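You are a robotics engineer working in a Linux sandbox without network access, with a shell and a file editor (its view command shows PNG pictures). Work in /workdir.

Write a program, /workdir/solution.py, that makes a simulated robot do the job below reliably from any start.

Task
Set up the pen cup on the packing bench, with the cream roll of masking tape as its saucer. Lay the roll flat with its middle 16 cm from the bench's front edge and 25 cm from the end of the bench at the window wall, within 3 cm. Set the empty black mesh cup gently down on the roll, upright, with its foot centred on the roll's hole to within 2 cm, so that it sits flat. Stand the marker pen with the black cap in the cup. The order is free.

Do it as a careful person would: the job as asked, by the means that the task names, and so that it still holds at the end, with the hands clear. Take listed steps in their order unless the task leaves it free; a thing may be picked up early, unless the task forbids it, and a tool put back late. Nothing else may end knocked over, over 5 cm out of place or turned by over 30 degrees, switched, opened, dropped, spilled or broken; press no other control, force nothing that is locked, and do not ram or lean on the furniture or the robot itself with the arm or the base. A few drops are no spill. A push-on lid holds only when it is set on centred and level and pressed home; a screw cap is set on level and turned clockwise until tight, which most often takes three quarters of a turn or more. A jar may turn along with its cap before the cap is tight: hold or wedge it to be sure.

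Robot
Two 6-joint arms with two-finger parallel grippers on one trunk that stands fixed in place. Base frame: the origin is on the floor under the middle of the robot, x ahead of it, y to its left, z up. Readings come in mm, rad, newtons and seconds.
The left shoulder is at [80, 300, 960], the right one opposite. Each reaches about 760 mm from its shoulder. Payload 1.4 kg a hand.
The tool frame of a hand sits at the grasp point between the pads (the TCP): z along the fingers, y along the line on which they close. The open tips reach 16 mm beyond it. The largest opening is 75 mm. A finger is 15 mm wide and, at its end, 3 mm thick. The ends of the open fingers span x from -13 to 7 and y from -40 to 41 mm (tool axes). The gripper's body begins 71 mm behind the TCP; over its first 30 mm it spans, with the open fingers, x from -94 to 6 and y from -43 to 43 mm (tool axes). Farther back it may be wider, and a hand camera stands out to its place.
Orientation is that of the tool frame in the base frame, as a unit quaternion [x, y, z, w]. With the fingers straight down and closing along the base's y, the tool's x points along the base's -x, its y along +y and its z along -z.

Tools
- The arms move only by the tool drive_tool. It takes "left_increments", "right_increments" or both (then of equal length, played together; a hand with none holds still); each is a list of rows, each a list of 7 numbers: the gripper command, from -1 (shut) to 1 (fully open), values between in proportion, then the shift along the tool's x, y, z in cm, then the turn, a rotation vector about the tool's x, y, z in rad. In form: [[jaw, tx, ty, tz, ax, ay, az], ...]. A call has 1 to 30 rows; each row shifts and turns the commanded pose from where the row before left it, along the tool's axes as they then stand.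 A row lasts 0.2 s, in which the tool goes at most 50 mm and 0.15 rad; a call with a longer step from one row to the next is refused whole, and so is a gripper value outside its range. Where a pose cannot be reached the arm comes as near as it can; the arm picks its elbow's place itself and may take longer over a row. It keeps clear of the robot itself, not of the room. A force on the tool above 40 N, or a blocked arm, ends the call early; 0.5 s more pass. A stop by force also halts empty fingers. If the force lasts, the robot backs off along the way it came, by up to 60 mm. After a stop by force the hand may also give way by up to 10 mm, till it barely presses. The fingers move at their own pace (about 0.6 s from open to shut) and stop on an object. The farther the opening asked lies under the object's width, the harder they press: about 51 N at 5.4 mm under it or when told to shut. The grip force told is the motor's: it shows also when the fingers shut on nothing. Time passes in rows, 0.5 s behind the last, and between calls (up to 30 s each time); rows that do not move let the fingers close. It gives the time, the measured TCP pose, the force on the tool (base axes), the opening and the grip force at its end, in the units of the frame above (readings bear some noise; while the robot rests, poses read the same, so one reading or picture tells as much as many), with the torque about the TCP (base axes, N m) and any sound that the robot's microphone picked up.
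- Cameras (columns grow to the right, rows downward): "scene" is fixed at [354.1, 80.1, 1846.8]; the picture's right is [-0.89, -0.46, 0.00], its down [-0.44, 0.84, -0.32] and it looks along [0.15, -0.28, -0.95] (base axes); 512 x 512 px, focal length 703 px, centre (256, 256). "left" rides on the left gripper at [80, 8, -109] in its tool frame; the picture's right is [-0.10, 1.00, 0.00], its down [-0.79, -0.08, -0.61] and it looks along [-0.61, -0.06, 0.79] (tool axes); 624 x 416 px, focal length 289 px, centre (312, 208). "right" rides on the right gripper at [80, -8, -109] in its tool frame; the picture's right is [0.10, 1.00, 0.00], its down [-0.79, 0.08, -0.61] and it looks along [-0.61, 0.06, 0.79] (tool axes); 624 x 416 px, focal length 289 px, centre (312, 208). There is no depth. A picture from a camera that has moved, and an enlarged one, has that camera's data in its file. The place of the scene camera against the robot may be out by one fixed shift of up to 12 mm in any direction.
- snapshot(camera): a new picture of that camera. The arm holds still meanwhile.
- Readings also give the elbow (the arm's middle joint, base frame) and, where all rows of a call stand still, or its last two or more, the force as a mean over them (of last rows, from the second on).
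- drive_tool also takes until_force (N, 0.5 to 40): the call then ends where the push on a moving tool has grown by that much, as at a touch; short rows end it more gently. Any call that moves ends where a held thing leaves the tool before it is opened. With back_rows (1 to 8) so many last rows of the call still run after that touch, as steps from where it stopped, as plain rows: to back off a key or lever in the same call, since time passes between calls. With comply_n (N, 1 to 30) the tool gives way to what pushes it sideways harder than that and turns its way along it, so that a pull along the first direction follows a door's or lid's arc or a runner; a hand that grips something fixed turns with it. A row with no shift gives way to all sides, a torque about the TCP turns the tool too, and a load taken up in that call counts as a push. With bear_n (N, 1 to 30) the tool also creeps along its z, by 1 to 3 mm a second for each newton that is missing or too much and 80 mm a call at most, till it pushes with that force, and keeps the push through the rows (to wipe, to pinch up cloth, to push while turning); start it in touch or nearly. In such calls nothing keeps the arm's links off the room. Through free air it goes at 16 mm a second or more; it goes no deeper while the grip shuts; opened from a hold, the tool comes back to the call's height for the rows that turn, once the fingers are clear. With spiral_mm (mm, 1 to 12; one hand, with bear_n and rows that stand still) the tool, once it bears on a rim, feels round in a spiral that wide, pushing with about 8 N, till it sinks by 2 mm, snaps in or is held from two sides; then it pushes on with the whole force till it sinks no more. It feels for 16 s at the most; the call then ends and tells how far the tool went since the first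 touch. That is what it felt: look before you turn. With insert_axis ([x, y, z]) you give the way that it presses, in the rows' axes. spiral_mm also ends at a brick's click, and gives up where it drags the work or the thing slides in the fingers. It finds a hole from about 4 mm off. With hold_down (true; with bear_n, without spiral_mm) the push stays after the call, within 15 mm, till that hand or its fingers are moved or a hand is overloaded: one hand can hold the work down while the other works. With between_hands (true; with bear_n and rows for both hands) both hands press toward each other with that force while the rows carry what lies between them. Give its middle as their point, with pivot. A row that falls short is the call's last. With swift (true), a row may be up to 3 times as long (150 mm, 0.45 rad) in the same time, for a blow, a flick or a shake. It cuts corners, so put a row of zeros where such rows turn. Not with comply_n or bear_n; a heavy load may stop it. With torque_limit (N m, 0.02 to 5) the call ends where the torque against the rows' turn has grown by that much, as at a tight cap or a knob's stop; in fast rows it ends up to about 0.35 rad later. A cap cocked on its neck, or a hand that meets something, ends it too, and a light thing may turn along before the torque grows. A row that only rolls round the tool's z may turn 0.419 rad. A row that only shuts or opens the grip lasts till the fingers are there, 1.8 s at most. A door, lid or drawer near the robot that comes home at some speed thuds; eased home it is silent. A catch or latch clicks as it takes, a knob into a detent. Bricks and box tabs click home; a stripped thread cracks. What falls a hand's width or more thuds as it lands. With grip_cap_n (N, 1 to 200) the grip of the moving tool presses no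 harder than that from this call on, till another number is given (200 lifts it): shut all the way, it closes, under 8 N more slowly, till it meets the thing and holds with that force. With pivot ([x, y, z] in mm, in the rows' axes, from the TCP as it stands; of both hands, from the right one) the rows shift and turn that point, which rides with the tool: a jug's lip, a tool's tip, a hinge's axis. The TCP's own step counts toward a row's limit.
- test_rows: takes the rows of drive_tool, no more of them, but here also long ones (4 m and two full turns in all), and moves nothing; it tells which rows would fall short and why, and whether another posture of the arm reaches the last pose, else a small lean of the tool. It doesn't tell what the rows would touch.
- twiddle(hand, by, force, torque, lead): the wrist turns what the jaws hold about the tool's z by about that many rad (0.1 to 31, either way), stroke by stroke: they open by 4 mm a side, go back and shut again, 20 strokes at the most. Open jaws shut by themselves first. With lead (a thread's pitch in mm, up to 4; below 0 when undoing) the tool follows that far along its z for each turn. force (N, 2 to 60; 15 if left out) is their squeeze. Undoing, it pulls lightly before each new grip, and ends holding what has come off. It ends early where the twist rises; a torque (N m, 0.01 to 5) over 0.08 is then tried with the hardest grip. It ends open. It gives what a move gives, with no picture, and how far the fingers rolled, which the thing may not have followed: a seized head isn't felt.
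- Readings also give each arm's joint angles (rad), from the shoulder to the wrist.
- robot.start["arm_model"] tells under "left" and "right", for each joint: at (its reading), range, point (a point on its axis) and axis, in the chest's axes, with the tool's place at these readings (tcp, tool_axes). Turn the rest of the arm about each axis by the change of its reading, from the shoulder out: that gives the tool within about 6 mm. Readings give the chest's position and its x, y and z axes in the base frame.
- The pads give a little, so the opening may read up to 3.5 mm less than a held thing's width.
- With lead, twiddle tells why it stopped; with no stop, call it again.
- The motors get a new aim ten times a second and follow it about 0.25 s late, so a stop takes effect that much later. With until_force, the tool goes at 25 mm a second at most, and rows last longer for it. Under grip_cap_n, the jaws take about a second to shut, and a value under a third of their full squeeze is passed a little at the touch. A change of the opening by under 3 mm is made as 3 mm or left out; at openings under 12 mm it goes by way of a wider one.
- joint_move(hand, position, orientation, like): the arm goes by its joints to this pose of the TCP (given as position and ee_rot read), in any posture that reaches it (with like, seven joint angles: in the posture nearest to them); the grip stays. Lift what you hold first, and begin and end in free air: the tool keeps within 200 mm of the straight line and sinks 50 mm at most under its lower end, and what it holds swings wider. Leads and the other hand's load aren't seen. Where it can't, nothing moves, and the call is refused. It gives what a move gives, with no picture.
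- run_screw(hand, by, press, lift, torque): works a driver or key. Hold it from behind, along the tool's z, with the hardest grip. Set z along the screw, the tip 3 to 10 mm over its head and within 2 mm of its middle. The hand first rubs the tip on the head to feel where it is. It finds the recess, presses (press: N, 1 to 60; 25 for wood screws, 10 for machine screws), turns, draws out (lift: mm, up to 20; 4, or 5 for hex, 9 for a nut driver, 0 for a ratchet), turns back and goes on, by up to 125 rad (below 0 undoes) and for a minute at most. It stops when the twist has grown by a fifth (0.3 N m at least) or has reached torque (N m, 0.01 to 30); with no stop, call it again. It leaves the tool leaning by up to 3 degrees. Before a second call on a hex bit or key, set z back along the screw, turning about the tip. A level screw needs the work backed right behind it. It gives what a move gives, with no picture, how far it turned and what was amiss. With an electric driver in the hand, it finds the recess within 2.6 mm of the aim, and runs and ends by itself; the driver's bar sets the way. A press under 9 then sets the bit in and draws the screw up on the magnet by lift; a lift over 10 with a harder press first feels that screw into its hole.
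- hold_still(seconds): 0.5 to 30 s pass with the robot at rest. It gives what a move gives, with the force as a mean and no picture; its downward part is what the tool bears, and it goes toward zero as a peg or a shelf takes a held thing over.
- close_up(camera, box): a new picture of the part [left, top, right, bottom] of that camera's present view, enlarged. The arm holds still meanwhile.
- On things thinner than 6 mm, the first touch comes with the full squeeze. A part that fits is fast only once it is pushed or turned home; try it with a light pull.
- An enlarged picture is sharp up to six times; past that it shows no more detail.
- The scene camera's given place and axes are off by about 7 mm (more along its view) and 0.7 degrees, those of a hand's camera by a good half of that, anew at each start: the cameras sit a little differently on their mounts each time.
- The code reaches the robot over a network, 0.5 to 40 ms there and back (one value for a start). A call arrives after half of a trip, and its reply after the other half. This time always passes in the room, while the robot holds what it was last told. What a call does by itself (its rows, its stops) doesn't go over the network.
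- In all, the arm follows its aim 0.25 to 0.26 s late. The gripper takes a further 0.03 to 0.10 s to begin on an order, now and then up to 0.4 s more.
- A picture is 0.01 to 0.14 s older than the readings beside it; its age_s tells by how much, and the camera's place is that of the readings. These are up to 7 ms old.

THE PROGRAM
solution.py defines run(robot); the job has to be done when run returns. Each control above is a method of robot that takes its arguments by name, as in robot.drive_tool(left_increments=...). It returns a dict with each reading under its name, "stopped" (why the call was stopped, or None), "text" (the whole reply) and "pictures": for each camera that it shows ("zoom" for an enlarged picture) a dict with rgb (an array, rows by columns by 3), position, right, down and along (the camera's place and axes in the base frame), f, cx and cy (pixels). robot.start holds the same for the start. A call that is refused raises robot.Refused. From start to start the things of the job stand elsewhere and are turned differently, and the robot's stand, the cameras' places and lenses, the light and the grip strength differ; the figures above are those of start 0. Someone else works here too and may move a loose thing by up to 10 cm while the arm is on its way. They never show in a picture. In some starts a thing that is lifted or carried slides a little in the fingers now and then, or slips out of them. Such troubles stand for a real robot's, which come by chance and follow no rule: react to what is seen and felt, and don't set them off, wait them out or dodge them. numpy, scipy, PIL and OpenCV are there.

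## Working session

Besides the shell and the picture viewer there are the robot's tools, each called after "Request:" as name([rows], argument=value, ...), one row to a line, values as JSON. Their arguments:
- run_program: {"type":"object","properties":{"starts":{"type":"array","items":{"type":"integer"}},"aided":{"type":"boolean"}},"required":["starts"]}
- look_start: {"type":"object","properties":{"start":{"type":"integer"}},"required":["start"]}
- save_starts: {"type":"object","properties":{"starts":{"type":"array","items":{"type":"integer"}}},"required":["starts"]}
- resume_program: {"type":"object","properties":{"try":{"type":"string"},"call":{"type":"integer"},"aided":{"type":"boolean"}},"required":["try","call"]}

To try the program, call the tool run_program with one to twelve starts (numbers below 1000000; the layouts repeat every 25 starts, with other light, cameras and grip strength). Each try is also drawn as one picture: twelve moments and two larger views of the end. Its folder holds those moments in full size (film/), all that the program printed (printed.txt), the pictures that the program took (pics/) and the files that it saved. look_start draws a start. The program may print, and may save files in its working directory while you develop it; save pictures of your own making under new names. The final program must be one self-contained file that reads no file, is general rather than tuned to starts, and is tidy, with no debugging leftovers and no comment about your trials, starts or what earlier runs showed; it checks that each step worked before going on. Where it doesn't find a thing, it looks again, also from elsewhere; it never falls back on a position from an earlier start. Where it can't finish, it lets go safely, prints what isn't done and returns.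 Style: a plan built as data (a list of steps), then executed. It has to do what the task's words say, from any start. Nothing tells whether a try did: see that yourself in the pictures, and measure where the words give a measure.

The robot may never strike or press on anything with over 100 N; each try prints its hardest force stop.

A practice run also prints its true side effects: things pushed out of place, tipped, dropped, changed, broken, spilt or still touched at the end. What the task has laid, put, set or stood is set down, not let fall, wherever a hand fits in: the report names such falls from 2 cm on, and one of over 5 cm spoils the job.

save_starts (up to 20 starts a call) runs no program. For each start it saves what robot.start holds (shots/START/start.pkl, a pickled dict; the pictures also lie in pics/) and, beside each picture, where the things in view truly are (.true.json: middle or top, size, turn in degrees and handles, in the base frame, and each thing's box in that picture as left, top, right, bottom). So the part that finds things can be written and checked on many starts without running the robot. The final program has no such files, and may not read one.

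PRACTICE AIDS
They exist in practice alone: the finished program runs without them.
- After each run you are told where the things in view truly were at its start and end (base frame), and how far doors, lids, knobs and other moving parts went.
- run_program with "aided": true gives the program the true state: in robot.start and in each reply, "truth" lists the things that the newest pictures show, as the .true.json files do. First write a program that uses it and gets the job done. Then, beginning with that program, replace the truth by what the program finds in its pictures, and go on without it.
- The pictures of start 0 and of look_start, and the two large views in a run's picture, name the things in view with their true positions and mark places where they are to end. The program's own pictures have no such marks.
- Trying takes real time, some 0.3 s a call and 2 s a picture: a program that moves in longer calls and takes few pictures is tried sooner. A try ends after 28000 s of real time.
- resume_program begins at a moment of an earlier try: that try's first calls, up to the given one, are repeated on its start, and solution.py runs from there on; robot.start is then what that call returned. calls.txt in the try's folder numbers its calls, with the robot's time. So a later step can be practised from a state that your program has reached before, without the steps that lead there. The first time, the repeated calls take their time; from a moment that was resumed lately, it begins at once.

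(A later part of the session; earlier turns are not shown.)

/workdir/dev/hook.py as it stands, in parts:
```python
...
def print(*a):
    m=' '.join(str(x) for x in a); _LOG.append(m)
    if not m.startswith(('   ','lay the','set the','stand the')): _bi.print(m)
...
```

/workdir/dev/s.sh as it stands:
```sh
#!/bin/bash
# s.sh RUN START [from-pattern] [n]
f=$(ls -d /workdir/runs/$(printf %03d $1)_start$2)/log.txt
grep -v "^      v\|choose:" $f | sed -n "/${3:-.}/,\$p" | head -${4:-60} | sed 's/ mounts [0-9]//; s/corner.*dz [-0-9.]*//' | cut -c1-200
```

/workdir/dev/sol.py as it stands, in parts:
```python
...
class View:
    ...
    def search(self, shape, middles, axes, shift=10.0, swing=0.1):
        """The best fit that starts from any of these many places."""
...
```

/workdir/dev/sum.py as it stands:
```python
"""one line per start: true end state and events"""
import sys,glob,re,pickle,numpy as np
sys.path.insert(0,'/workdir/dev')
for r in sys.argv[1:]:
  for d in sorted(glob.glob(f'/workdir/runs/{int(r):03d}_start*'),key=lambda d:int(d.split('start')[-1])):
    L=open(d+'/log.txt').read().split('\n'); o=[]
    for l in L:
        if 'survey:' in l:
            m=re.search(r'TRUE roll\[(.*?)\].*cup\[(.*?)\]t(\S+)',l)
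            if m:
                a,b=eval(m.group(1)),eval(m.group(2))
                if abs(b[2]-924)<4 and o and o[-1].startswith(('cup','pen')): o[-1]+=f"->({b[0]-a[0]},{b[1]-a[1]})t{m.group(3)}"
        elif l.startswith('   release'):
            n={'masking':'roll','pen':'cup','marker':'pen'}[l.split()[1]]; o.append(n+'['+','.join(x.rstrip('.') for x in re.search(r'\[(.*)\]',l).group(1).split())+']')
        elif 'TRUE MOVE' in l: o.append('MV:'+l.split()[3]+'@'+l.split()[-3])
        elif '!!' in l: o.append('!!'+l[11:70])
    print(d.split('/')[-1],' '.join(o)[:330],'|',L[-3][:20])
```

Request:
run_program(starts=[46,41,28,31,35,36,42,43,47,48], aided=true)

```text
start 46: the program ran to its end; ended at 172 s after 145 calls; force stops 0; side effects: none; picture: runs/013_start46/film.png
truly, at the start (base frame, mm): masking tape middle [459.0, -133.0, 862.0], turned 1.0 degrees; pen pot middle [585.0, -218.0, 899.0], turned -59.0 degrees; marker pen middle [366.0, 63.0, 859.0], turned 91.0 degrees; pick-up card middle [430.0, 130.0, 850.0], turned -86.0 degrees; rubber stamp middle [590.0, 150.0, 889.0], turned -82.0 degrees; parcel scale middle [705.0, 400.0, 1060.0], turned -90.0 degrees; tape dispenser middle [750.0, -180.0, 886.0], turned 0.0 degrees; top drawer middle [511.0, 30.0, 641.0], slid to 0.0 (shut 0.0, open 328.0); ink pad middle [754.0, 130.0, 857.0], turned -90.0 degrees
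truly, at the end (base frame, mm): masking tape middle [456.0, -46.0, 862.0], turned 2.0 degrees; pen pot middle [469.0, -53.0, 924.0], turned -29.0 degrees; marker pen middle [489.0, -64.0, 947.0], turned 167.0 degrees; parcel scale tare button middle [506.0, 340.0, 914.0], slid to -0.0 (shut 0.0, open 2.0); pick-up card middle [430.0, 130.0, 850.0], turned -86.0 degrees; rubber stamp middle [590.0, 150.0, 889.0], turned -82.0 degrees; parcel scale middle [705.0, 400.0, 1060.0], turned -90.0 degrees
truly, parts that move: top drawer slides from 0 (shut) to 328 (open) mm: 0 at the start, 0 to 0 on the way, 0 at the end; parcel scale tare button slides from 0 (shut) to 2 (open) mm: -0 at the start, -0 to -0 on the way, -0 at the end; second drawer slides from 0 (shut) to 328 (open) mm: 0 at the start, 0 to 0 on the way, 0 at the end; ink pad lid turns from 0 (shut) to 170 (open) degrees: 170 at the start, 170 to 170 on the way, 170 at the end
all done
cpu 26.4 calls 145 pics 51

start 41: the program ran to its end; ended at 170 s after 143 calls; force stops 0; side effects: none; picture: runs/013_start41/film.png
truly, at the start (base frame, mm): masking tape middle [481.0, -273.0, 862.0], turned 7.0 degrees; pen pot middle [681.0, -138.0, 899.0], turned -11.0 degrees; marker pen middle [380.0, -95.0, 859.0], turned 106.0 degrees; parcel scale tare button middle [556.0, 290.0, 914.0], slid to -0.0 (shut 0.0, open 2.0); pick-up card middle [480.0, 80.0, 850.0], turned -86.0 degrees; rubber stamp middle [640.0, 100.0, 889.0], turned -82.0 degrees; parcel scale middle [755.0, 350.0, 1060.0], turned -90.0 degrees; top drawer middle [561.0, -20.0, 641.0], slid to 0.0 (shut 0.0, open 328.0); tape dispenser middle [800.0, -230.0, 886.0], turned 0.0 degrees
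truly, at the end (base frame, mm): masking tape middle [505.0, -103.0, 862.0], turned 28.0 degrees; pen pot middle [525.0, -101.0, 924.0], turned -9.0 degrees; marker pen middle [546.0, -98.0, 947.0], turned 178.0 degrees; parcel scale tare button middle [556.0, 290.0, 914.0], slid to -0.0 (shut 0.0, open 2.0); pick-up card middle [480.0, 80.0, 850.0], turned -86.0 degrees; rubber stamp middle [640.0, 100.0, 889.0], turned -82.0 degrees
truly, parts that move: parcel scale tare button slides from 0 (shut) to 2 (open) mm: -0 at the start, -0 to -0 on the way, -0 at the end; top drawer slides from 0 (shut) to 328 (open) mm: 0 at the start, 0 to 0 on the way, 0 at the end; ink pad lid turns from 0 (shut) to 170 (open) degrees: 170 at the start, 170 to 170 on the way, 170 at the end; second drawer slides from 0 (shut) to 328 (open) mm: 0 at the start, 0 to 0 on the way, 0 at the end
all done
cpu 31.2 calls 143 pics 53

start 28: the program ran to its end; ended at 177 s after 146 calls; force stops 0; side effects: none; picture: runs/013_start28/film.png
truly, at the start (base frame, mm): masking tape middle [517.0, -199.0, 862.0], turned -42.0 degrees; pen pot middle [705.0, -50.0, 899.0], turned -156.0 degrees; marker pen middle [434.0, 21.0, 859.0], turned 104.0 degrees; parcel scale tare button middle [606.0, 340.0, 914.0], slid to -0.0 (shut 0.0, open 2.0); pick-up card middle [530.0, 130.0, 850.0], turned -86.0 degrees; rubber stamp middle [690.0, 150.0, 889.0], turned -82.0 degrees; top drawer middle [611.0, 30.0, 641.0], slid to 0.0 (shut 0.0, open 328.0); parcel scale middle [805.0, 400.0, 1060.0], turned -90.0 degrees
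truly, at the end (base frame, mm): masking tape middle [554.0, -48.0, 862.0], turned -31.0 degrees; pen pot middle [569.0, -49.0, 924.0], turned -147.0 degrees; marker pen middle [591.0, -50.0, 947.0], turned -171.0 degrees; pick-up card middle [530.0, 130.0, 850.0], turned -86.0 degrees; parcel scale tare button middle [606.0, 340.0, 914.0], slid to -0.0 (shut 0.0, open 2.0); rubber stamp middle [690.0, 150.0, 889.0], turned -82.0 degrees
truly, parts that move: parcel scale tare button slides from 0 (shut) to 2 (open) mm: -0 at the start, -0 to -0 on the way, -0 at the end; top drawer slides from 0 (shut) to 328 (open) mm: 0 at the start, 0 to 0 on the way, 0 at the end; ink pad lid turns from 0 (shut) to 170 (open) degrees: 170 at the start, 170 to 170 on the way, 170 at the end; second drawer slides from 0 (shut) to 328 (open) mm: 0 at the start, 0 to 0 on the way, 0 at the end
all done
cpu 35.9 calls 146 pics 54

start 31: the program ran to its end; ended at 396 s after 327 calls; force stops 0; side effects: pen pot tipped; picture: runs/013_start31/film.png
truly, at the start (base frame, mm): masking tape middle [492.0, -236.0, 862.0], turned -83.0 degrees; pen pot middle [679.0, -89.0, 899.0], turned 117.0 degrees; marker pen middle [426.0, -3.0, 859.0], turned 96.0 degrees; pick-up card middle [530.0, 130.0, 850.0], turned -86.0 degrees; rubber stamp middle [690.0, 150.0, 889.0], turned -82.0 degrees; top drawer middle [611.0, 30.0, 641.0], slid to 0.0 (shut 0.0, open 328.0); parcel scale middle [805.0, 400.0, 1060.0], turned -90.0 degrees
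truly, at the end (base frame, mm): masking tape middle [561.0, -44.0, 862.0], turned -52.0 degrees; pen pot middle [540.0, -42.0, 910.0], turned 91.0 degrees; marker pen middle [510.0, -39.0, 892.0], turned 169.0 degrees; pick-up card middle [530.0, 130.0, 850.0], turned -86.0 degrees; rubber stamp middle [690.0, 150.0, 889.0], turned -82.0 degrees
truly, parts that move: top drawer slides from 0 (shut) to 328 (open) mm: 0 at the start, 0 to 0 on the way, 0 at the end; parcel scale tare button slides from 0 (shut) to 2 (open) mm: -0 at the start, -0 to -0 on the way, -0 at the end; ink pad lid turns from 0 (shut) to 170 (open) degrees: 170 at the start, 170 to 170 on the way, 170 at the end; second drawer slides from 0 (shut) to 328 (open) mm: 0 at the start, 0 to 0 on the way, 0 at the end
the right hand was stopped: stopped in row 7 (right hand): the held thing left the tool; the commanded pose is now the measured one
the roll has been moved by 53 mm
the roll has been moved by 11 mm
the right hand was stopped: stopped in row 11 (right hand): the held thing left the tool; the commanded pose is now the measured one
no hand can take the cup where it is
no hand can take the cup where it is
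no hand can take the cup where it is
no hand can take the cup where it is
not done: set the cup on the roll
cpu 117.2 calls 327 pics 143

start 35: the program ran to its end; ended at 205 s after 173 calls; force stops 0; side effects: none; picture: runs/013_start35/film.png
truly, at the start (base frame, mm): masking tape middle [480.0, -246.0, 862.0], turned 179.0 degrees; pen pot middle [657.0, -204.0, 899.0], turned -40.0 degrees; marker pen middle [441.0, 31.0, 859.0], turned 119.0 degrees; pick-up card middle [530.0, 130.0, 850.0], turned -86.0 degrees; rubber stamp middle [690.0, 150.0, 889.0], turned -82.0 degrees; top drawer middle [611.0, 30.0, 641.0], slid to 0.0 (shut 0.0, open 328.0); parcel scale middle [805.0, 400.0, 1060.0], turned -90.0 degrees
truly, at the end (base frame, mm): masking tape middle [554.0, -48.0, 862.0], turned -164.0 degrees; pen pot middle [568.0, -52.0, 924.0], turned -35.0 degrees; marker pen middle [589.0, -55.0, 947.0], turned 146.0 degrees; pick-up card middle [530.0, 130.0, 850.0], turned -86.0 degrees; rubber stamp middle [690.0, 150.0, 889.0], turned -82.0 degrees
truly, parts that move: top drawer slides from 0 (shut) to 328 (open) mm: 0 at the start, 0 to 0 on the way, 0 at the end; parcel scale tare button slides from 0 (shut) to 2 (open) mm: -0 at the start, -0 to -0 on the way, -0 at the end; ink pad lid turns from 0 (shut) to 170 (open) degrees: 170 at the start, 170 to 170 on the way, 170 at the end; second drawer slides from 0 (shut) to 328 (open) mm: 0 at the start, 0 to 0 on the way, 0 at the end
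the right hand was stopped: stopped in row 7 (right hand): the held thing left the tool; the commanded pose is now the measured one
all done
cpu 36.8 calls 173 pics 64

start 36: the program ran to its end; ended at 211 s after 174 calls; force stops 0; side effects: none; picture: runs/013_start36/film.png
truly, at the start (base frame, mm): masking tape middle [499.0, -211.0, 862.0], turned 12.0 degrees; pen pot middle [684.0, -85.0, 899.0], turned 152.0 degrees; marker pen middle [387.0, -82.0, 859.0], turned 99.0 degrees; pick-up card middle [480.0, 130.0, 850.0], turned -86.0 degrees; parcel scale middle [755.0, 400.0, 1060.0], turned -90.0 degrees; top drawer middle [561.0, 30.0, 641.0], slid to 0.0 (shut 0.0, open 328.0); tape dispenser middle [800.0, -180.0, 886.0], turned 0.0 degrees
truly, at the end (base frame, mm): masking tape middle [506.0, -51.0, 862.0], turned 32.0 degrees; pen pot middle [518.0, -49.0, 924.0], turned 160.0 degrees; marker pen middle [539.0, -44.0, 947.0], turned -167.0 degrees; pick-up card middle [480.0, 130.0, 850.0], turned -86.0 degrees; rubber stamp middle [640.0, 150.0, 889.0], turned -82.0 degrees
truly, parts that move: top drawer slides from 0 (shut) to 328 (open) mm: 0 at the start, 0 to 0 on the way, 0 at the end; parcel scale tare button slides from 0 (shut) to 2 (open) mm: -0 at the start, -0 to -0 on the way, -0 at the end; ink pad lid turns from 0 (shut) to 170 (open) degrees: 170 at the start, 170 to 170 on the way, 170 at the end; second drawer slides from 0 (shut) to 328 (open) mm: 0 at the start, 0 to 0 on the way, 0 at the end
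all done
cpu 47.6 calls 174 pics 68

start 42: the program ran to its end; ended at 157 s after 134 calls; force stops 0; side effects: none; picture: runs/013_start42/film.png
truly, at the start (base frame, mm): masking tape middle [484.0, -130.0, 862.0], turned 94.0 degrees; pen pot middle [633.0, -194.0, 899.0], turned -33.0 degrees; marker pen middle [361.0, 21.0, 859.0], turned -80.0 degrees; pick-up card middle [480.0, 130.0, 850.0], turned -86.0 degrees; rubber stamp middle [640.0, 150.0, 889.0], turned -82.0 degrees; parcel scale middle [755.0, 400.0, 1060.0], turned -90.0 degrees; top drawer middle [561.0, 30.0, 641.0], slid to 0.0 (shut 0.0, open 328.0); tape dispenser middle [800.0, -180.0, 886.0], turned 0.0 degrees; ink pad middle [804.0, 130.0, 857.0], turned -90.0 degrees
truly, at the end (base frame, mm): masking tape middle [503.0, -46.0, 862.0], turned 96.0 degrees; pen pot middle [515.0, -45.0, 924.0], turned -29.0 degrees; marker pen middle [533.0, -43.0, 946.0], turned -174.0 degrees; parcel scale tare button middle [556.0, 340.0, 914.0], slid to -0.0 (shut 0.0, open 2.0); pick-up card middle [480.0, 130.0, 850.0], turned -86.0 degrees; rubber stamp middle [640.0, 150.0, 889.0], turned -82.0 degrees
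truly, parts that move: top drawer slides from 0 (shut) to 328 (open) mm: 0 at the start, 0 to 0 on the way, 0 at the end; parcel scale tare button slides from 0 (shut) to 2 (open) mm: -0 at the start, -0 to -0 on the way, -0 at the end; ink pad lid turns from 0 (shut) to 170 (open) degrees: 170 at the start, 170 to 170 on the way, 170 at the end; second drawer slides from 0 (shut) to 328 (open) mm: 0 at the start, 0 to 0 on the way, 0 at the end
all done
cpu 29.9 calls 134 pics 52

start 43: the program ran to its end; ended at 204 s after 172 calls; force stops 0; side effects: none; picture: runs/013_start43/film.png
truly, at the start (base frame, mm): masking tape middle [496.0, -233.0, 862.0], turned 65.0 degrees; pen pot middle [667.0, -259.0, 899.0], turned -69.0 degrees; marker pen middle [464.0, 56.0, 859.0], turned -100.0 degrees; parcel scale tare button middle [606.0, 290.0, 914.0], slid to -0.0 (shut 0.0, open 2.0); pick-up card middle [530.0, 80.0, 850.0], turned -86.0 degrees; rubber stamp middle [690.0, 100.0, 889.0], turned -82.0 degrees; parcel scale middle [805.0, 350.0, 1060.0], turned -90.0 degrees; top drawer middle [611.0, -20.0, 641.0], slid to 0.0 (shut 0.0, open 328.0)
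truly, at the end (base frame, mm): masking tape middle [555.0, -96.0, 862.0], turned 81.0 degrees; pen pot middle [570.0, -94.0, 924.0], turned -39.0 degrees; marker pen middle [591.0, -97.0, 946.0], turned -169.0 degrees; parcel scale tare button middle [606.0, 290.0, 914.0], slid to -0.0 (shut 0.0, open 2.0); pick-up card middle [527.0, 80.0, 850.0], turned -86.0 degrees; rubber stamp middle [690.0, 100.0, 889.0], turned -82.0 degrees
truly, parts that move: parcel scale tare button slides from 0 (shut) to 2 (open) mm: -0 at the start, -0 to -0 on the way, -0 at the end; top drawer slides from 0 (shut) to 328 (open) mm: 0 at the start, 0 to 0 on the way, 0 at the end; ink pad lid turns from 0 (shut) to 170 (open) degrees: 170 at the start, 170 to 170 on the way, 170 at the end; second drawer slides from 0 (shut) to 328 (open) mm: 0 at the start, 0 to 0 on the way, 0 at the end
the right hand was stopped: stopped in row 8 (right hand): the held thing left the tool; the commanded pose is now the measured one
all done
cpu 42.0 calls 172 pics 65

start 47: the program ran to its end; ended at 187 s after 156 calls; force stops 0; side effects: none; picture: runs/013_start47/film.png
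truly, at the start (base frame, mm): masking tape middle [540.0, -194.0, 862.0], turned -30.0 degrees; pen pot middle [700.0, -264.0, 899.0], turned 75.0 degrees; marker pen middle [437.0, 7.0, 859.0], turned 102.0 degrees; parcel scale tare button middle [606.0, 340.0, 914.0], slid to -0.0 (shut 0.0, open 2.0); pick-up card middle [530.0, 130.0, 850.0], turned -86.0 degrees; rubber stamp middle [690.0, 150.0, 889.0], turned -82.0 degrees; top drawer middle [611.0, 30.0, 641.0], slid to 0.0 (shut 0.0, open 328.0); parcel scale middle [805.0, 400.0, 1060.0], turned -90.0 degrees
truly, at the end (base frame, mm): masking tape middle [555.0, -51.0, 862.0], turned -14.0 degrees; pen pot middle [570.0, -57.0, 924.0], turned 88.0 degrees; marker pen middle [588.0, -65.0, 946.0], turned 125.0 degrees; pick-up card middle [530.0, 130.0, 850.0], turned -86.0 degrees; parcel scale tare button middle [606.0, 340.0, 914.0], slid to -0.0 (shut 0.0, open 2.0); rubber stamp middle [690.0, 150.0, 889.0], turned -82.0 degrees
truly, parts that move: parcel scale tare button slides from 0 (shut) to 2 (open) mm: -0 at the start, -0 to -0 on the way, -0 at the end; top drawer slides from 0 (shut) to 328 (open) mm: 0 at the start, 0 to 0 on the way, 0 at the end; ink pad lid turns from 0 (shut) to 170 (open) degrees: 170 at the start, 170 to 170 on the way, 170 at the end; second drawer slides from 0 (shut) to 328 (open) mm: 0 at the start, 0 to 0 on the way, 0 at the end
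the roll has been moved by 52 mm
the roll has been moved by 28 mm
all done
cpu 39.4 calls 156 pics 61

start 48: the program ran to its end; ended at 217 s after 185 calls; force stops 0; side effects: none; picture: runs/013_start48/film.png
truly, at the start (base frame, mm): masking tape middle [337.0, -169.0, 862.0], turned 180.0 degrees; pen pot middle [620.0, -78.0, 899.0], turned -129.0 degrees; marker pen middle [341.0, 81.0, 859.0], turned -95.0 degrees; pick-up card middle [430.0, 130.0, 850.0], turned -86.0 degrees; rubber stamp middle [590.0, 150.0, 889.0], turned -82.0 degrees; parcel scale middle [705.0, 400.0, 1060.0], turned -90.0 degrees; tape dispenser middle [750.0, -180.0, 886.0], turned 0.0 degrees; top drawer middle [511.0, 30.0, 641.0], slid to 0.0 (shut 0.0, open 328.0); ink pad middle [754.0, 130.0, 857.0], turned -90.0 degrees
truly, at the end (base frame, mm): masking tape middle [454.0, -56.0, 862.0], turned -161.0 degrees; pen pot middle [467.0, -54.0, 924.0], turned -120.0 degrees; marker pen middle [489.0, -54.0, 946.0], turned -157.0 degrees; pick-up card middle [430.0, 130.0, 850.0], turned -86.0 degrees; rubber stamp middle [590.0, 150.0, 889.0], turned -82.0 degrees; parcel scale middle [705.0, 400.0, 1060.0], turned -90.0 degrees
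truly, parts that move: top drawer slides from 0 (shut) to 328 (open) mm: 0 at the start, 0 to 0 on the way, 0 at the end; parcel scale tare button slides from 0 (shut) to 2 (open) mm: -0 at the start, -0 to -0 on the way, -0 at the end; ink pad lid turns from 0 (shut) to 170 (open) degrees: 170 at the start, 170 to 170 on the way, 170 at the end; second drawer slides from 0 (shut) to 328 (open) mm: 0 at the start, 0 to 0 on the way, 0 at the end
the roll has been moved by 62 mm
all done
cpu 39.3 calls 185 pics 68
```

```bash
cd /workdir && python3 dev/sum.py 13 | sed 's/stopped in row [0-9]* (right hand): the held thing left the t[a-z]*/SLIP/g'; dev/s.sh 13 31 "set the cup" 150 | grep -v "recheck\|match" | cut -c1-230
```

```text
013_start28 roll[0,0,-1] cup[2,0,-1]->(15,-1)t0 pen[1,0,0]->(15,-1)t0 | all done
013_start31 !!31 SLIP MV:masking@40 MV:masking@42 roll[-1,0,-1] cup[3,1,0]->(12,2)t0 !!148 stopped in row 11 (right hand): the held thing left the pen[1,0,-1]->(12,2)t0 MV:marker@223 MV:marker@224 MV:marker@225 MV:marker@226 MV:marker@229 MV:marker@230 MV:marker@234 MV:marker@237 cup[7,-3, | not done: set the cu
013_start35 !!34 SLIP roll[0,0,-1] cup[1,0,0]->(14,-4)t0 pen[2,-2,0]->(14,-4)t0 | all done
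013_start36 roll[0,0,-1] cup[3,0,0]->(16,5)t0 cup[1,1,0]->(11,2)t0 pen[2,2,0]->(12,2)t0 | all done
013_start41 roll[-1,0,-1] cup[1,0,-1]->(17,1)t0 pen[1,0,0]->(20,2)t0 | all done
013_start42 roll[-1,0,-1] cup[1,0,0]->(11,1)t0 pen[6,0,-1]->(12,1)t0 | all done
013_start43 !!30 SLIP roll[0,0,-1] cup[1,0,0]->(15,2)t0 pen[4,1,0]->(15,2)t0 | all done
013_start46 roll[-1,0,-2] cup[1,0,0]->(13,-7)t0 pen[1,1,0]->(13,-7)t0 | all done
013_start47 MV:masking@14 MV:masking@16 MV:masking@17 roll[0,-1,-2] cup[2,-1,0]->(15,-6)t0 pen[-1,-9,-1]->(15,-6)t0 | all done
013_start48 MV:masking@14 roll[0,0,-1] cup[3,1,-1]->(20,2)t0 cup[1,0,0]->(13,2)t0 pen[4,1,0]->(13,2)t0 | all done
set the cup on the roll
   [94 t99] sink: miss [ 1.2  1.5 -3.6] [-0.9  1.1  0.2] lag [ 0.6 -0.7 -7.3] F 1.6
   [96 t100] sink: miss [ 1.   1.2 -3.6] [-0.5  1.8  0.4] lag [  0.4  -0.2 -12.8] F 0.7
   [97 t101] set_jaw: 0 -> 6.8
   [100 t105] check_load: [ 33.2 -36.1  24. ] [-0.822, 0.012, -0.57] tilt 1.1 err [0.9 1.9 0.2] open 6.8 TRUE roll[552, -49, 862]t0 cup[674, -86, 927]t1 pen[426, -3, 859]t0
   [104 t110] check_load: [ 33.1 -36.2  24.1] [-0.821, 0.012, -0.57] tilt 0.5 err [ 1.5  1.6 -0.7] open 6.8 TRUE roll[552, -49, 862]t0 cup[556, -50, 951]t1 pen[426, -3, 859]t0
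   [113 t119] sink: miss [1.6 1.9 3.6] [ 0.9 -1.7  0.2] lag [-1.6  0.8  1.5] F 0.5
   release pen pot fell [3. 1. 0.]
   [127 t138] survey:  cup [172.8 255. ] z924 t0 roll [161.3 249.8] z862 t0 pen [ 34.4 295. ] z859 t90 stands False TRUE roll[552, -49, 862]t0 cup[564, -47, 924]t0 pen[426, -3, 859]t0
stand the pen in the cup
   [138 t153] sink: miss [-0.2  0.5 -1.4] [-0.1  0.4 -0.2] lag [1.  2.  4.2] F 0.9
   [142 t155] sink: miss [0.1 0.7 0.1] [ 0.1  0.2 -0.2] lag [1.5 2.1 5.8] F 2.8
   [143 t156] set_jaw: 0 -> 15.4
   [146 t160] check_load: [44.3 -1.2 26.2] [0.943, -0.0, 0.331] tilt 91.0 err [-1.4 -2.   0.6] open 15.4 TRUE roll[552, -49, 862]t0 cup[564, -47, 924]t0 pen[417, -6, 882]t11
   !! call 148 stopped in row 11 (right hand): the held thing left the tool; the commanded pose is now the measured one ['stopped in row 11 (right hand): the held thing left the tool; the commanded po
the right hand was stopped: stopped in row 11 (right hand): the held thing left the tool; the commanded pose is now the measured one
   [158 t170] survey:  cup [174.2 251.8] z924 t0 roll [161.3 249.8] z862 t0 pen [ 63.  262.8] z859 t90 stands False TRUE roll[552, -49, 862]t0 cup[564, -47, 924]t0 pen[454, -35, 858]t54
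stand the pen in the cup
   [168 t192] sink: miss [ 0.7  0.8 -0.6] [0.3 0.1 0.1] lag [1.6 1.  4.7] F 1.0
   [172 t195] sink: miss [ 0.  -0.5 -1. ] [-0.2 -0.3  0.2] lag [1.4 0.4 5. ] F 2.2
   [173 t196] set_jaw: 0 -> 16.7
   [176 t199] check_load: [46.5 -0.3 18.9] [-0.985, 0.003, -0.17] tilt 90.6 err [-0.4 -3.4  1.9] open 16.7 TRUE roll[552, -49, 862]t0 cup[564, -47, 924]t0 pen[451, -37, 882]t54
   [179 t205] check_load: [47.   0.2 22.4] [-0.976, -0.004, -0.218] tilt 22.8 err [ 5.8 -3.1  0.6] open 16.7 TRUE roll[552, -49, 862]t0 cup[564, -47, 924]t0 pen[474, -88, 971]t81
   [182 t208] check_load: [50.  -0.3 16.1] [-0.988, 0.004, -0.152] tilt 15.9 err [-4.5 -0.6  1.3] open 16.7 TRUE roll[552, -49, 862]t0 cup[564, -47, 924]t0 pen[483, -86, 1064]t86
   [198 t230] sink: miss [1.9 0.7 5.5] [ 0.5 -1.  -0. ] lag [1.2 0.1 9.5] F 0.8
   release marker pen fell [ 1.  0. -1.]
   [212 t241] survey:  cup [168.5 250.4] z934 t6 roll [161.3 249.8] z862 t0 pen [194.  256.7] z956 t10 stands True TRUE roll[552, -49, 862]t0 cup[564, -47, 924]t0 pen[586, -42, 946]t88
set the cup on the roll
   [223 t266] sink: miss [-3.1 -0.  -1.2] [-0.2  0.3  0.1] lag [ 1.  -1.6  7.2] F 1.5
   ** TRUE MOVE marker pen [586.0, -42.0, 946.0] yaw 5.0 -> [561.0, -46.0, 947.0] yaw -156.0 call 223 tag None
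   [224 t267] set_jaw: 0 -> 4.8
   ** TRUE MOVE marker pen [561.0, -46.0, 947.0] yaw -156.0 -> [552.0, -48.0, 947.0] yaw -154.0 call 224 tag None
   ** TRUE MOVE marker pen [552.0, -48.0, 947.0] yaw -154.0 -> [555.0, -49.0, 962.0] yaw -155.0 call 225 tag None
   ** TRUE MOVE marker pen [555.0, -49.0, 962.0] yaw -155.0 -> [557.0, -48.0, 970.0] yaw -155.0 call 226 tag None
   [228 t271] check_load: [ 41.7 -40.3  26.3] [-0.907, 0.077, -0.415] tilt 2.1 err [-5.  -1.8 10.7] open 4.8 TRUE roll[552, -49, 862]t0 cup[562, -41, 948]t6 pen[557, -48, 970]t96
   ** TRUE MOVE marker pen [557.0, -48.0, 970.0] yaw -155.0 -> [546.0, -59.0, 956.0] yaw 141.0 call 229 tag None
   ** TRUE MOVE marker pen [546.0, -59.0, 956.0] yaw 141.0 -> [550.0, -53.0, 966.0] yaw 148.0 call 230 tag None
   [232 t276] check_load: [ 42.  -40.3  25.7] [-0.906, 0.076, -0.417] tilt 0.1 err [-1.7  3.4  8.3] open 4.8 TRUE roll[552, -49, 862]t0 cup[559, -53, 944]t6 pen[550, -53, 966]t96
   ** TRUE MOVE marker pen [553.0, -51.0, 963.0] yaw 152.0 -> [553.0, -51.0, 951.0] yaw 153.0 call 234 tag None
   ** TRUE MOVE marker pen [555.0, -51.0, 947.0] yaw 162.0 -> [549.0, -56.0, 944.0] yaw 175.0 call 237 tag None
   [241 t287] sink: miss [ 5.7  4.9 12.8] [ 1.5 -2.7  0.1] lag [ 2.   0.5 -0.5] F -2.5
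   release pen pot fell [ 7. -3. -1.]
   [254 t295] survey:  cup [179.6 251.4] z924 t7 roll [171.8 254.4] z862 t0 pen [176.7 245. ] z945 t163 stands True TRUE roll[563, -44, 862]t0 cup[575, -49, 924]t0 pen[556, -50, 945]t107
set the cup on the roll
   [270 t324] sink: miss [-1.9  0.3  0.1] [ 0.1 -0.3  0.3] lag [-1.  -0.  -6.9] F 0.0
   ** TRUE MOVE marker pen [556.0, -50.0, 945.0] yaw 151.0 -> [561.0, -41.0, 946.0] yaw 124.0 call 270 tag None
   [271 t325] set_jaw: 0 -> 5.7
   ** TRUE MOVE marker pen [561.0, -41.0, 946.0] yaw 124.0 -> [553.0, -38.0, 950.0] yaw 120.0 call 271 tag None
   ** TRUE MOVE marker pen [553.0, -38.0, 950.0] yaw 120.0 -> [557.0, -39.0, 970.0] yaw 124.0 call 272 tag None
   [274 t329] check_load: [ 42.1 -37.9  21.9] [-0.915, 0.026, -0.404] tilt 8.4 err [-4.8  0.9  0.5] open 5.7 TRUE roll[563, -44, 862]t0 cup[571, -47, 949]t1 pen[557, -39, 970]t102
   ** TRUE MOVE marker pen [557.0, -39.0, 970.0] yaw 124.0 -> [550.0, -33.0, 951.0] yaw 156.0 call 275 tag None
   ** TRUE MOVE marker pen [550.0, -33.0, 951.0] yaw 156.0 -> [555.0, -37.0, 966.0] yaw 156.0 call 276 tag None
   [277 t332] reach: miss [-0.4 -0.  -7.3] [0.2 0.6 0.3] lag [ -4.1   2.4 -30.6]
   [278 t332] check_load: [ 42.1 -37.7  21.7] [-0.915, 0.03, -0.403] tilt 0.7 err [-4.8 -4.5 -1.2] open 5.7 TRUE roll[563, -44, 862]t0 cup[574, -39, 948]t8 pen[555, -37, 966]t111
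   ** TRUE MOVE marker pen [556.0, -39.0, 965.0] yaw 155.0 -> [556.0, -39.0, 954.0] yaw 155.0 call 281 tag None
   ** TRUE MOVE marker pen [556.0, -39.0, 954.0] yaw 155.0 -> [556.0, -39.0, 945.0] yaw 155.0 call 282 tag None
   [287 t342] sink: miss [ 0.9 -1.5  3.9] [-1.4 -1.9 -0.1] lag [-3.6  0.3 -3.6] F -0.2
   ** TRUE MOVE pen pot [575.0, -44.0, 925.0] yaw 99.0 -> [540.0, -42.0, 910.0] yaw 91.0 call 288 tag release
   ** TRUE MOVE marker pen [554.0, -42.0, 942.0] yaw 159.0 -> [510.0, -39.0, 892.0] yaw 169.0 call 288 tag release
   release pen pot fell [-38.   1. -16.]
   [298 t351] survey:  cup [149.9 255.9] z902 t70 roll [170.3 254.2] z862 t0 pen [120.3 260.6] z907 t67 stands True TRUE roll[561, -44, 862]t0 cup[540, -42, 910]t70 pen[510, -39, 892]t152
set the cup on the roll
no hand can take the cup where it is
   [305 t351] survey:  cup [149.9 255.9] z903 t70 roll [170.3 254.2] z862 t0 pen [120.2 260.6] z904 t68 stands True TRUE roll[561, -44, 862]t0 cup[540, -42, 910]t70 pen[510, -39, 892]t152
set the cup on the roll
no hand can take the cup where it is
   [312 t351] survey:  cup [149.9 255.9] z903 t70 roll [170.3 254.3] z862 t0 pen [120.3 260.6] z908 t67 stands True TRUE roll[561, -44, 862]t0 cup[540, -42, 910]t70 pen[510, -39, 892]t152
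set the cup on the roll
no hand can take the cup where it is
   [319 t351] survey:  cup [149.9 255.9] z902 t70 roll [170.3 254.2] z862 t0 pen [120.2 260.6] z905 t67 stands True TRUE roll[561, -44, 862]t0 cup[540, -42, 910]t70 pen[510, -39, 892]t152
set the cup on the roll
no hand can take the cup where it is
   [327 t351] survey:  cup [149.9 255.9] z902 t70 roll [170.3 254.2] z862 t0 pen [120.2 260.6] z904 t68 stands True TRUE roll[561, -44, 862]t0 cup[540, -42, 910]t70 pen[510, -39, 892]t152
not done: set the cup on the roll
cpu 117.2 calls 327 pics 143
```

View /workdir/runs/013_start31/film.png

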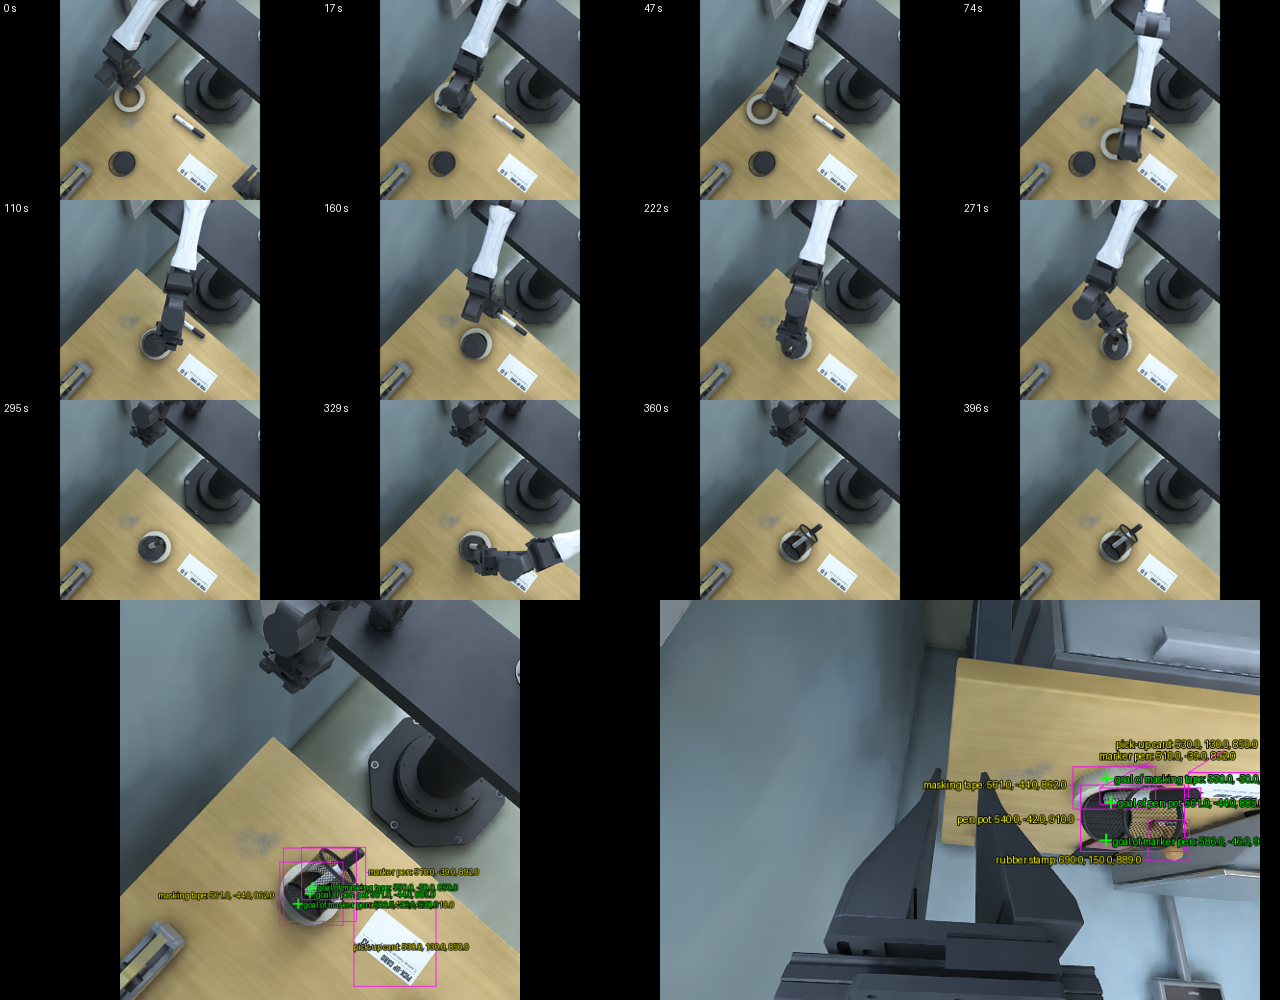

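```bash
cd /workdir && cat > dev/of.py <<'EOF'
"""measured vs true cup offset at surveys"""
import sys,glob,re,numpy as np
num=lambda s:np.array([float(x) for x in s.replace(',',' ').split()])
for r in sys.argv[1:]:
  for d in sorted(glob.glob(f'/workdir/runs/{int(r):03d}_start*'),key=lambda d:int(d.split('start')[-1])):
    o=[]
    for l in open(d+'/log.txt'):
        m=re.search(r'survey:.*cup \[(.*?)\] z(\d+) t(\d+) roll \[(.*?)\].*stands (\w+) TRUE roll\[(.*?)\].*cup\[(.*?)\]t(\d+)',l)
        if m and abs(num(m.group(7))[2]-924)<3:
            t=(num(m.group(7))-num(m.group(6)))[:2]; e=num(m.group(1))-num(m.group(4))-t
            s=f"{'P' if m.group(5)=='True' else '-'}({e[0]:.1f},{e[1]:.1f})"+(f"t{m.group(3)}" if m.group(3)!='0' else '')
            if s not in o: o.append(s)
    print(d.split('/')[-1],*o)
EOF
python3 dev/of.py 12 13; grep -n "search cup" runs/013_start31/log.txt | sed -n '18,40p' | cut -c1-120; cat dev/sk.py | head -20
```

```text
012_start0 -(-0.5,0.4) P(-0.5,0.5)
012_start1 -(-0.8,-0.4) P(-0.4,-0.2)
012_start3 -(0.3,0.3) P(0.3,0.6)
012_start4 -(-0.4,0.0) P(-0.9,-0.2)
012_start5 -(-0.9,1.0) P(-0.7,0.9)
012_start9 -(-0.1,-0.8) P(0.1,-0.8)
012_start16 -(-0.5,0.5) P(-0.1,0.2)
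012_start21 -(0.7,-0.4) -(0.8,-0.3) P(0.8,0.3)
013_start28 -(-0.4,1.2) P(-0.2,1.4)
013_start31 -(-0.5,3.2) -(0.9,0.0) P(-4.8,-1.4)t6 P(-4.2,2.0)t7
013_start35 -(-1.1,-0.8) P(-1.1,-0.9)
013_start36 -(0.3,-0.1) -(-0.3,0.1) P(-0.4,0.4)
013_start41 -(-0.8,-1.4) P(-1.6,-1.3)
013_start42 -(0.2,0.2) P(-0.7,0.2)
013_start43 -(1.1,-0.3) P(1.0,-0.5)
013_start46 -(-0.2,0.5) P(-0.3,0.4)
013_start47 -(-0.6,0.5) P(-0.5,0.6)
013_start48 -(-0.1,0.5) -(-1.1,0.6) P(-1.0,0.7)
134:      v44 search cup [555.3 -52.2 917.9] [0.11, 0.02, 0.99] q0.68 s1.00
135:      v46 search cup [554.6 -52.3 939.3] [0.09, 0.03, 1.0] q0.53 s1.00
136:      v46 search cup [559.2 -50.  942.8] [0.0, -0.0, 1.0] q0.47 s1.00
137:      v44 search cup [593.  160.8 889.7] [1.0, 0.08, 0.0] q0.48 s0.47
138:      v47 search cup [592.8 159.7 899.8] [1.0, 0.09, 0.01] q0.40 s0.50
139:      v47 search cup [592.9 159.3 898.8] [1.0, 0.08, 0.0] q0.38 s0.49
140:      v44 search cup [548.4 -55.3 923.7] [0.28, 0.09, 0.96] q0.49 s1.00
141:      v48 search cup [553.3 -52.  924.8] [0.14, 0.01, 0.99] q0.52 s1.00
142:      v48 search cup [559.3 -50.1 940.1] [-0.0, -0.0, 1.0] q0.44 s1.00
143:      v49 search cup [559.4 -47.4 914.3] [0.03, 0.0, 1.0] q0.73 s0.92
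144:      v49 search cup [559.3 -47.4 914.3] [0.03, 0.0, 1.0] q0.73 s0.92
156:      v53 search cup [557.4 -50.9 924.2] [0.0, -0.0, 1.0] q0.45 s1.00
173:      v57 search cup [556.7 -51.1 917. ] [-0.0, -0.0, 1.0] q0.44 s1.00
177:      v58 search cup [560.9 -51.2 909.9] [-0.0, -0.0, 1.0] q0.48 s1.00
178:      v59 search cup [560.7 -50.5 923.7] [-0.02, -0.02, 1.0] q0.57 s1.00
179:      v59 search cup [559.9 -51.4 919. ] [0.0, -0.0, 1.0] q0.46 s1.00
180:      v58 search cup [555.3 -52.1 921.4] [0.1, 0.02, 0.99] q0.68 s1.00
181:      v60 search cup [554.6 -52.3 938.1] [0.09, 0.03, 1.0] q0.56 s1.00
182:      v60 search cup [559.3 -50.1 939.7] [-0.0, -0.0, 1.0] q0.46 s1.00
183:      v58 search cup [593.1 160.6 889.9] [1.0, 0.08, 0.0] q0.48 s0.47
184:      v61 search cup [592.7 158.6 907.9] [1.0, 0.09, 0.01] q0.40 s0.50
185:      v61 search cup [592.9 159.7 896.5] [1.0, 0.08, 0.0] q0.38 s0.49
186:      v58 search cup [ 844.  -208.2  906.9] [0.02, -0.98, 0.21] q0.60 s0.51
import sys,pickle,glob,numpy as np
np.set_printoptions(precision=1,suppress=True,linewidth=220)
def load(r,s): return pickle.load(open(f'/workdir/runs/{int(r):03d}_start{s}/plays.pkl','rb'))
def sinks(P):
    out={}
    for k,p in enumerate(P):
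        if p['sink']: out.setdefault(p['sink'][0],[]).append(k)
    return out
if __name__=='__main__':
    P=load(*sys.argv[1:3]); want=[int(x) for x in sys.argv[3:]]
    for n,ks in sinks(P).items():
        if want and n not in want: continue
        tgt=P[ks[0]]['sink'][1]; ld=P[ks[0]]['load']
        print('sink',n,P[ks[0]]['hand'],ld,len(ks))
        if not want: continue
        for k in range(ks[0]-3,ks[-1]+2):
            p,o=P[k],P[k-1]
            print('  ','*' if k in ks else ' ',p['n'],'daim',p['aim']-o['aim'],'dread',p['read']-o['read'],'miss',p['pose']-tgt,'lag',p['read']-p['aim'],'F',p['force'],p['truth'].get(ld) if ld else '')
```

```bash
cd /workdir && wc -l src/*.py && cat build.sh
```

```text
  367 src/1_see.py
  272 src/2_hand.py
  259 src/3_bench.py
  551 src/4_job.py
 1449 total
#!/bin/bash
cd /workdir; cat src/1_see.py src/2_hand.py src/3_bench.py src/4_job.py > dev/sol.py; cp dev/sol.py solution.py
if [ "$1" = dev ]; then cat dev/hook.py $2 >> solution.py; fi
python3 -c "import solution" && wc -l solution.py
```

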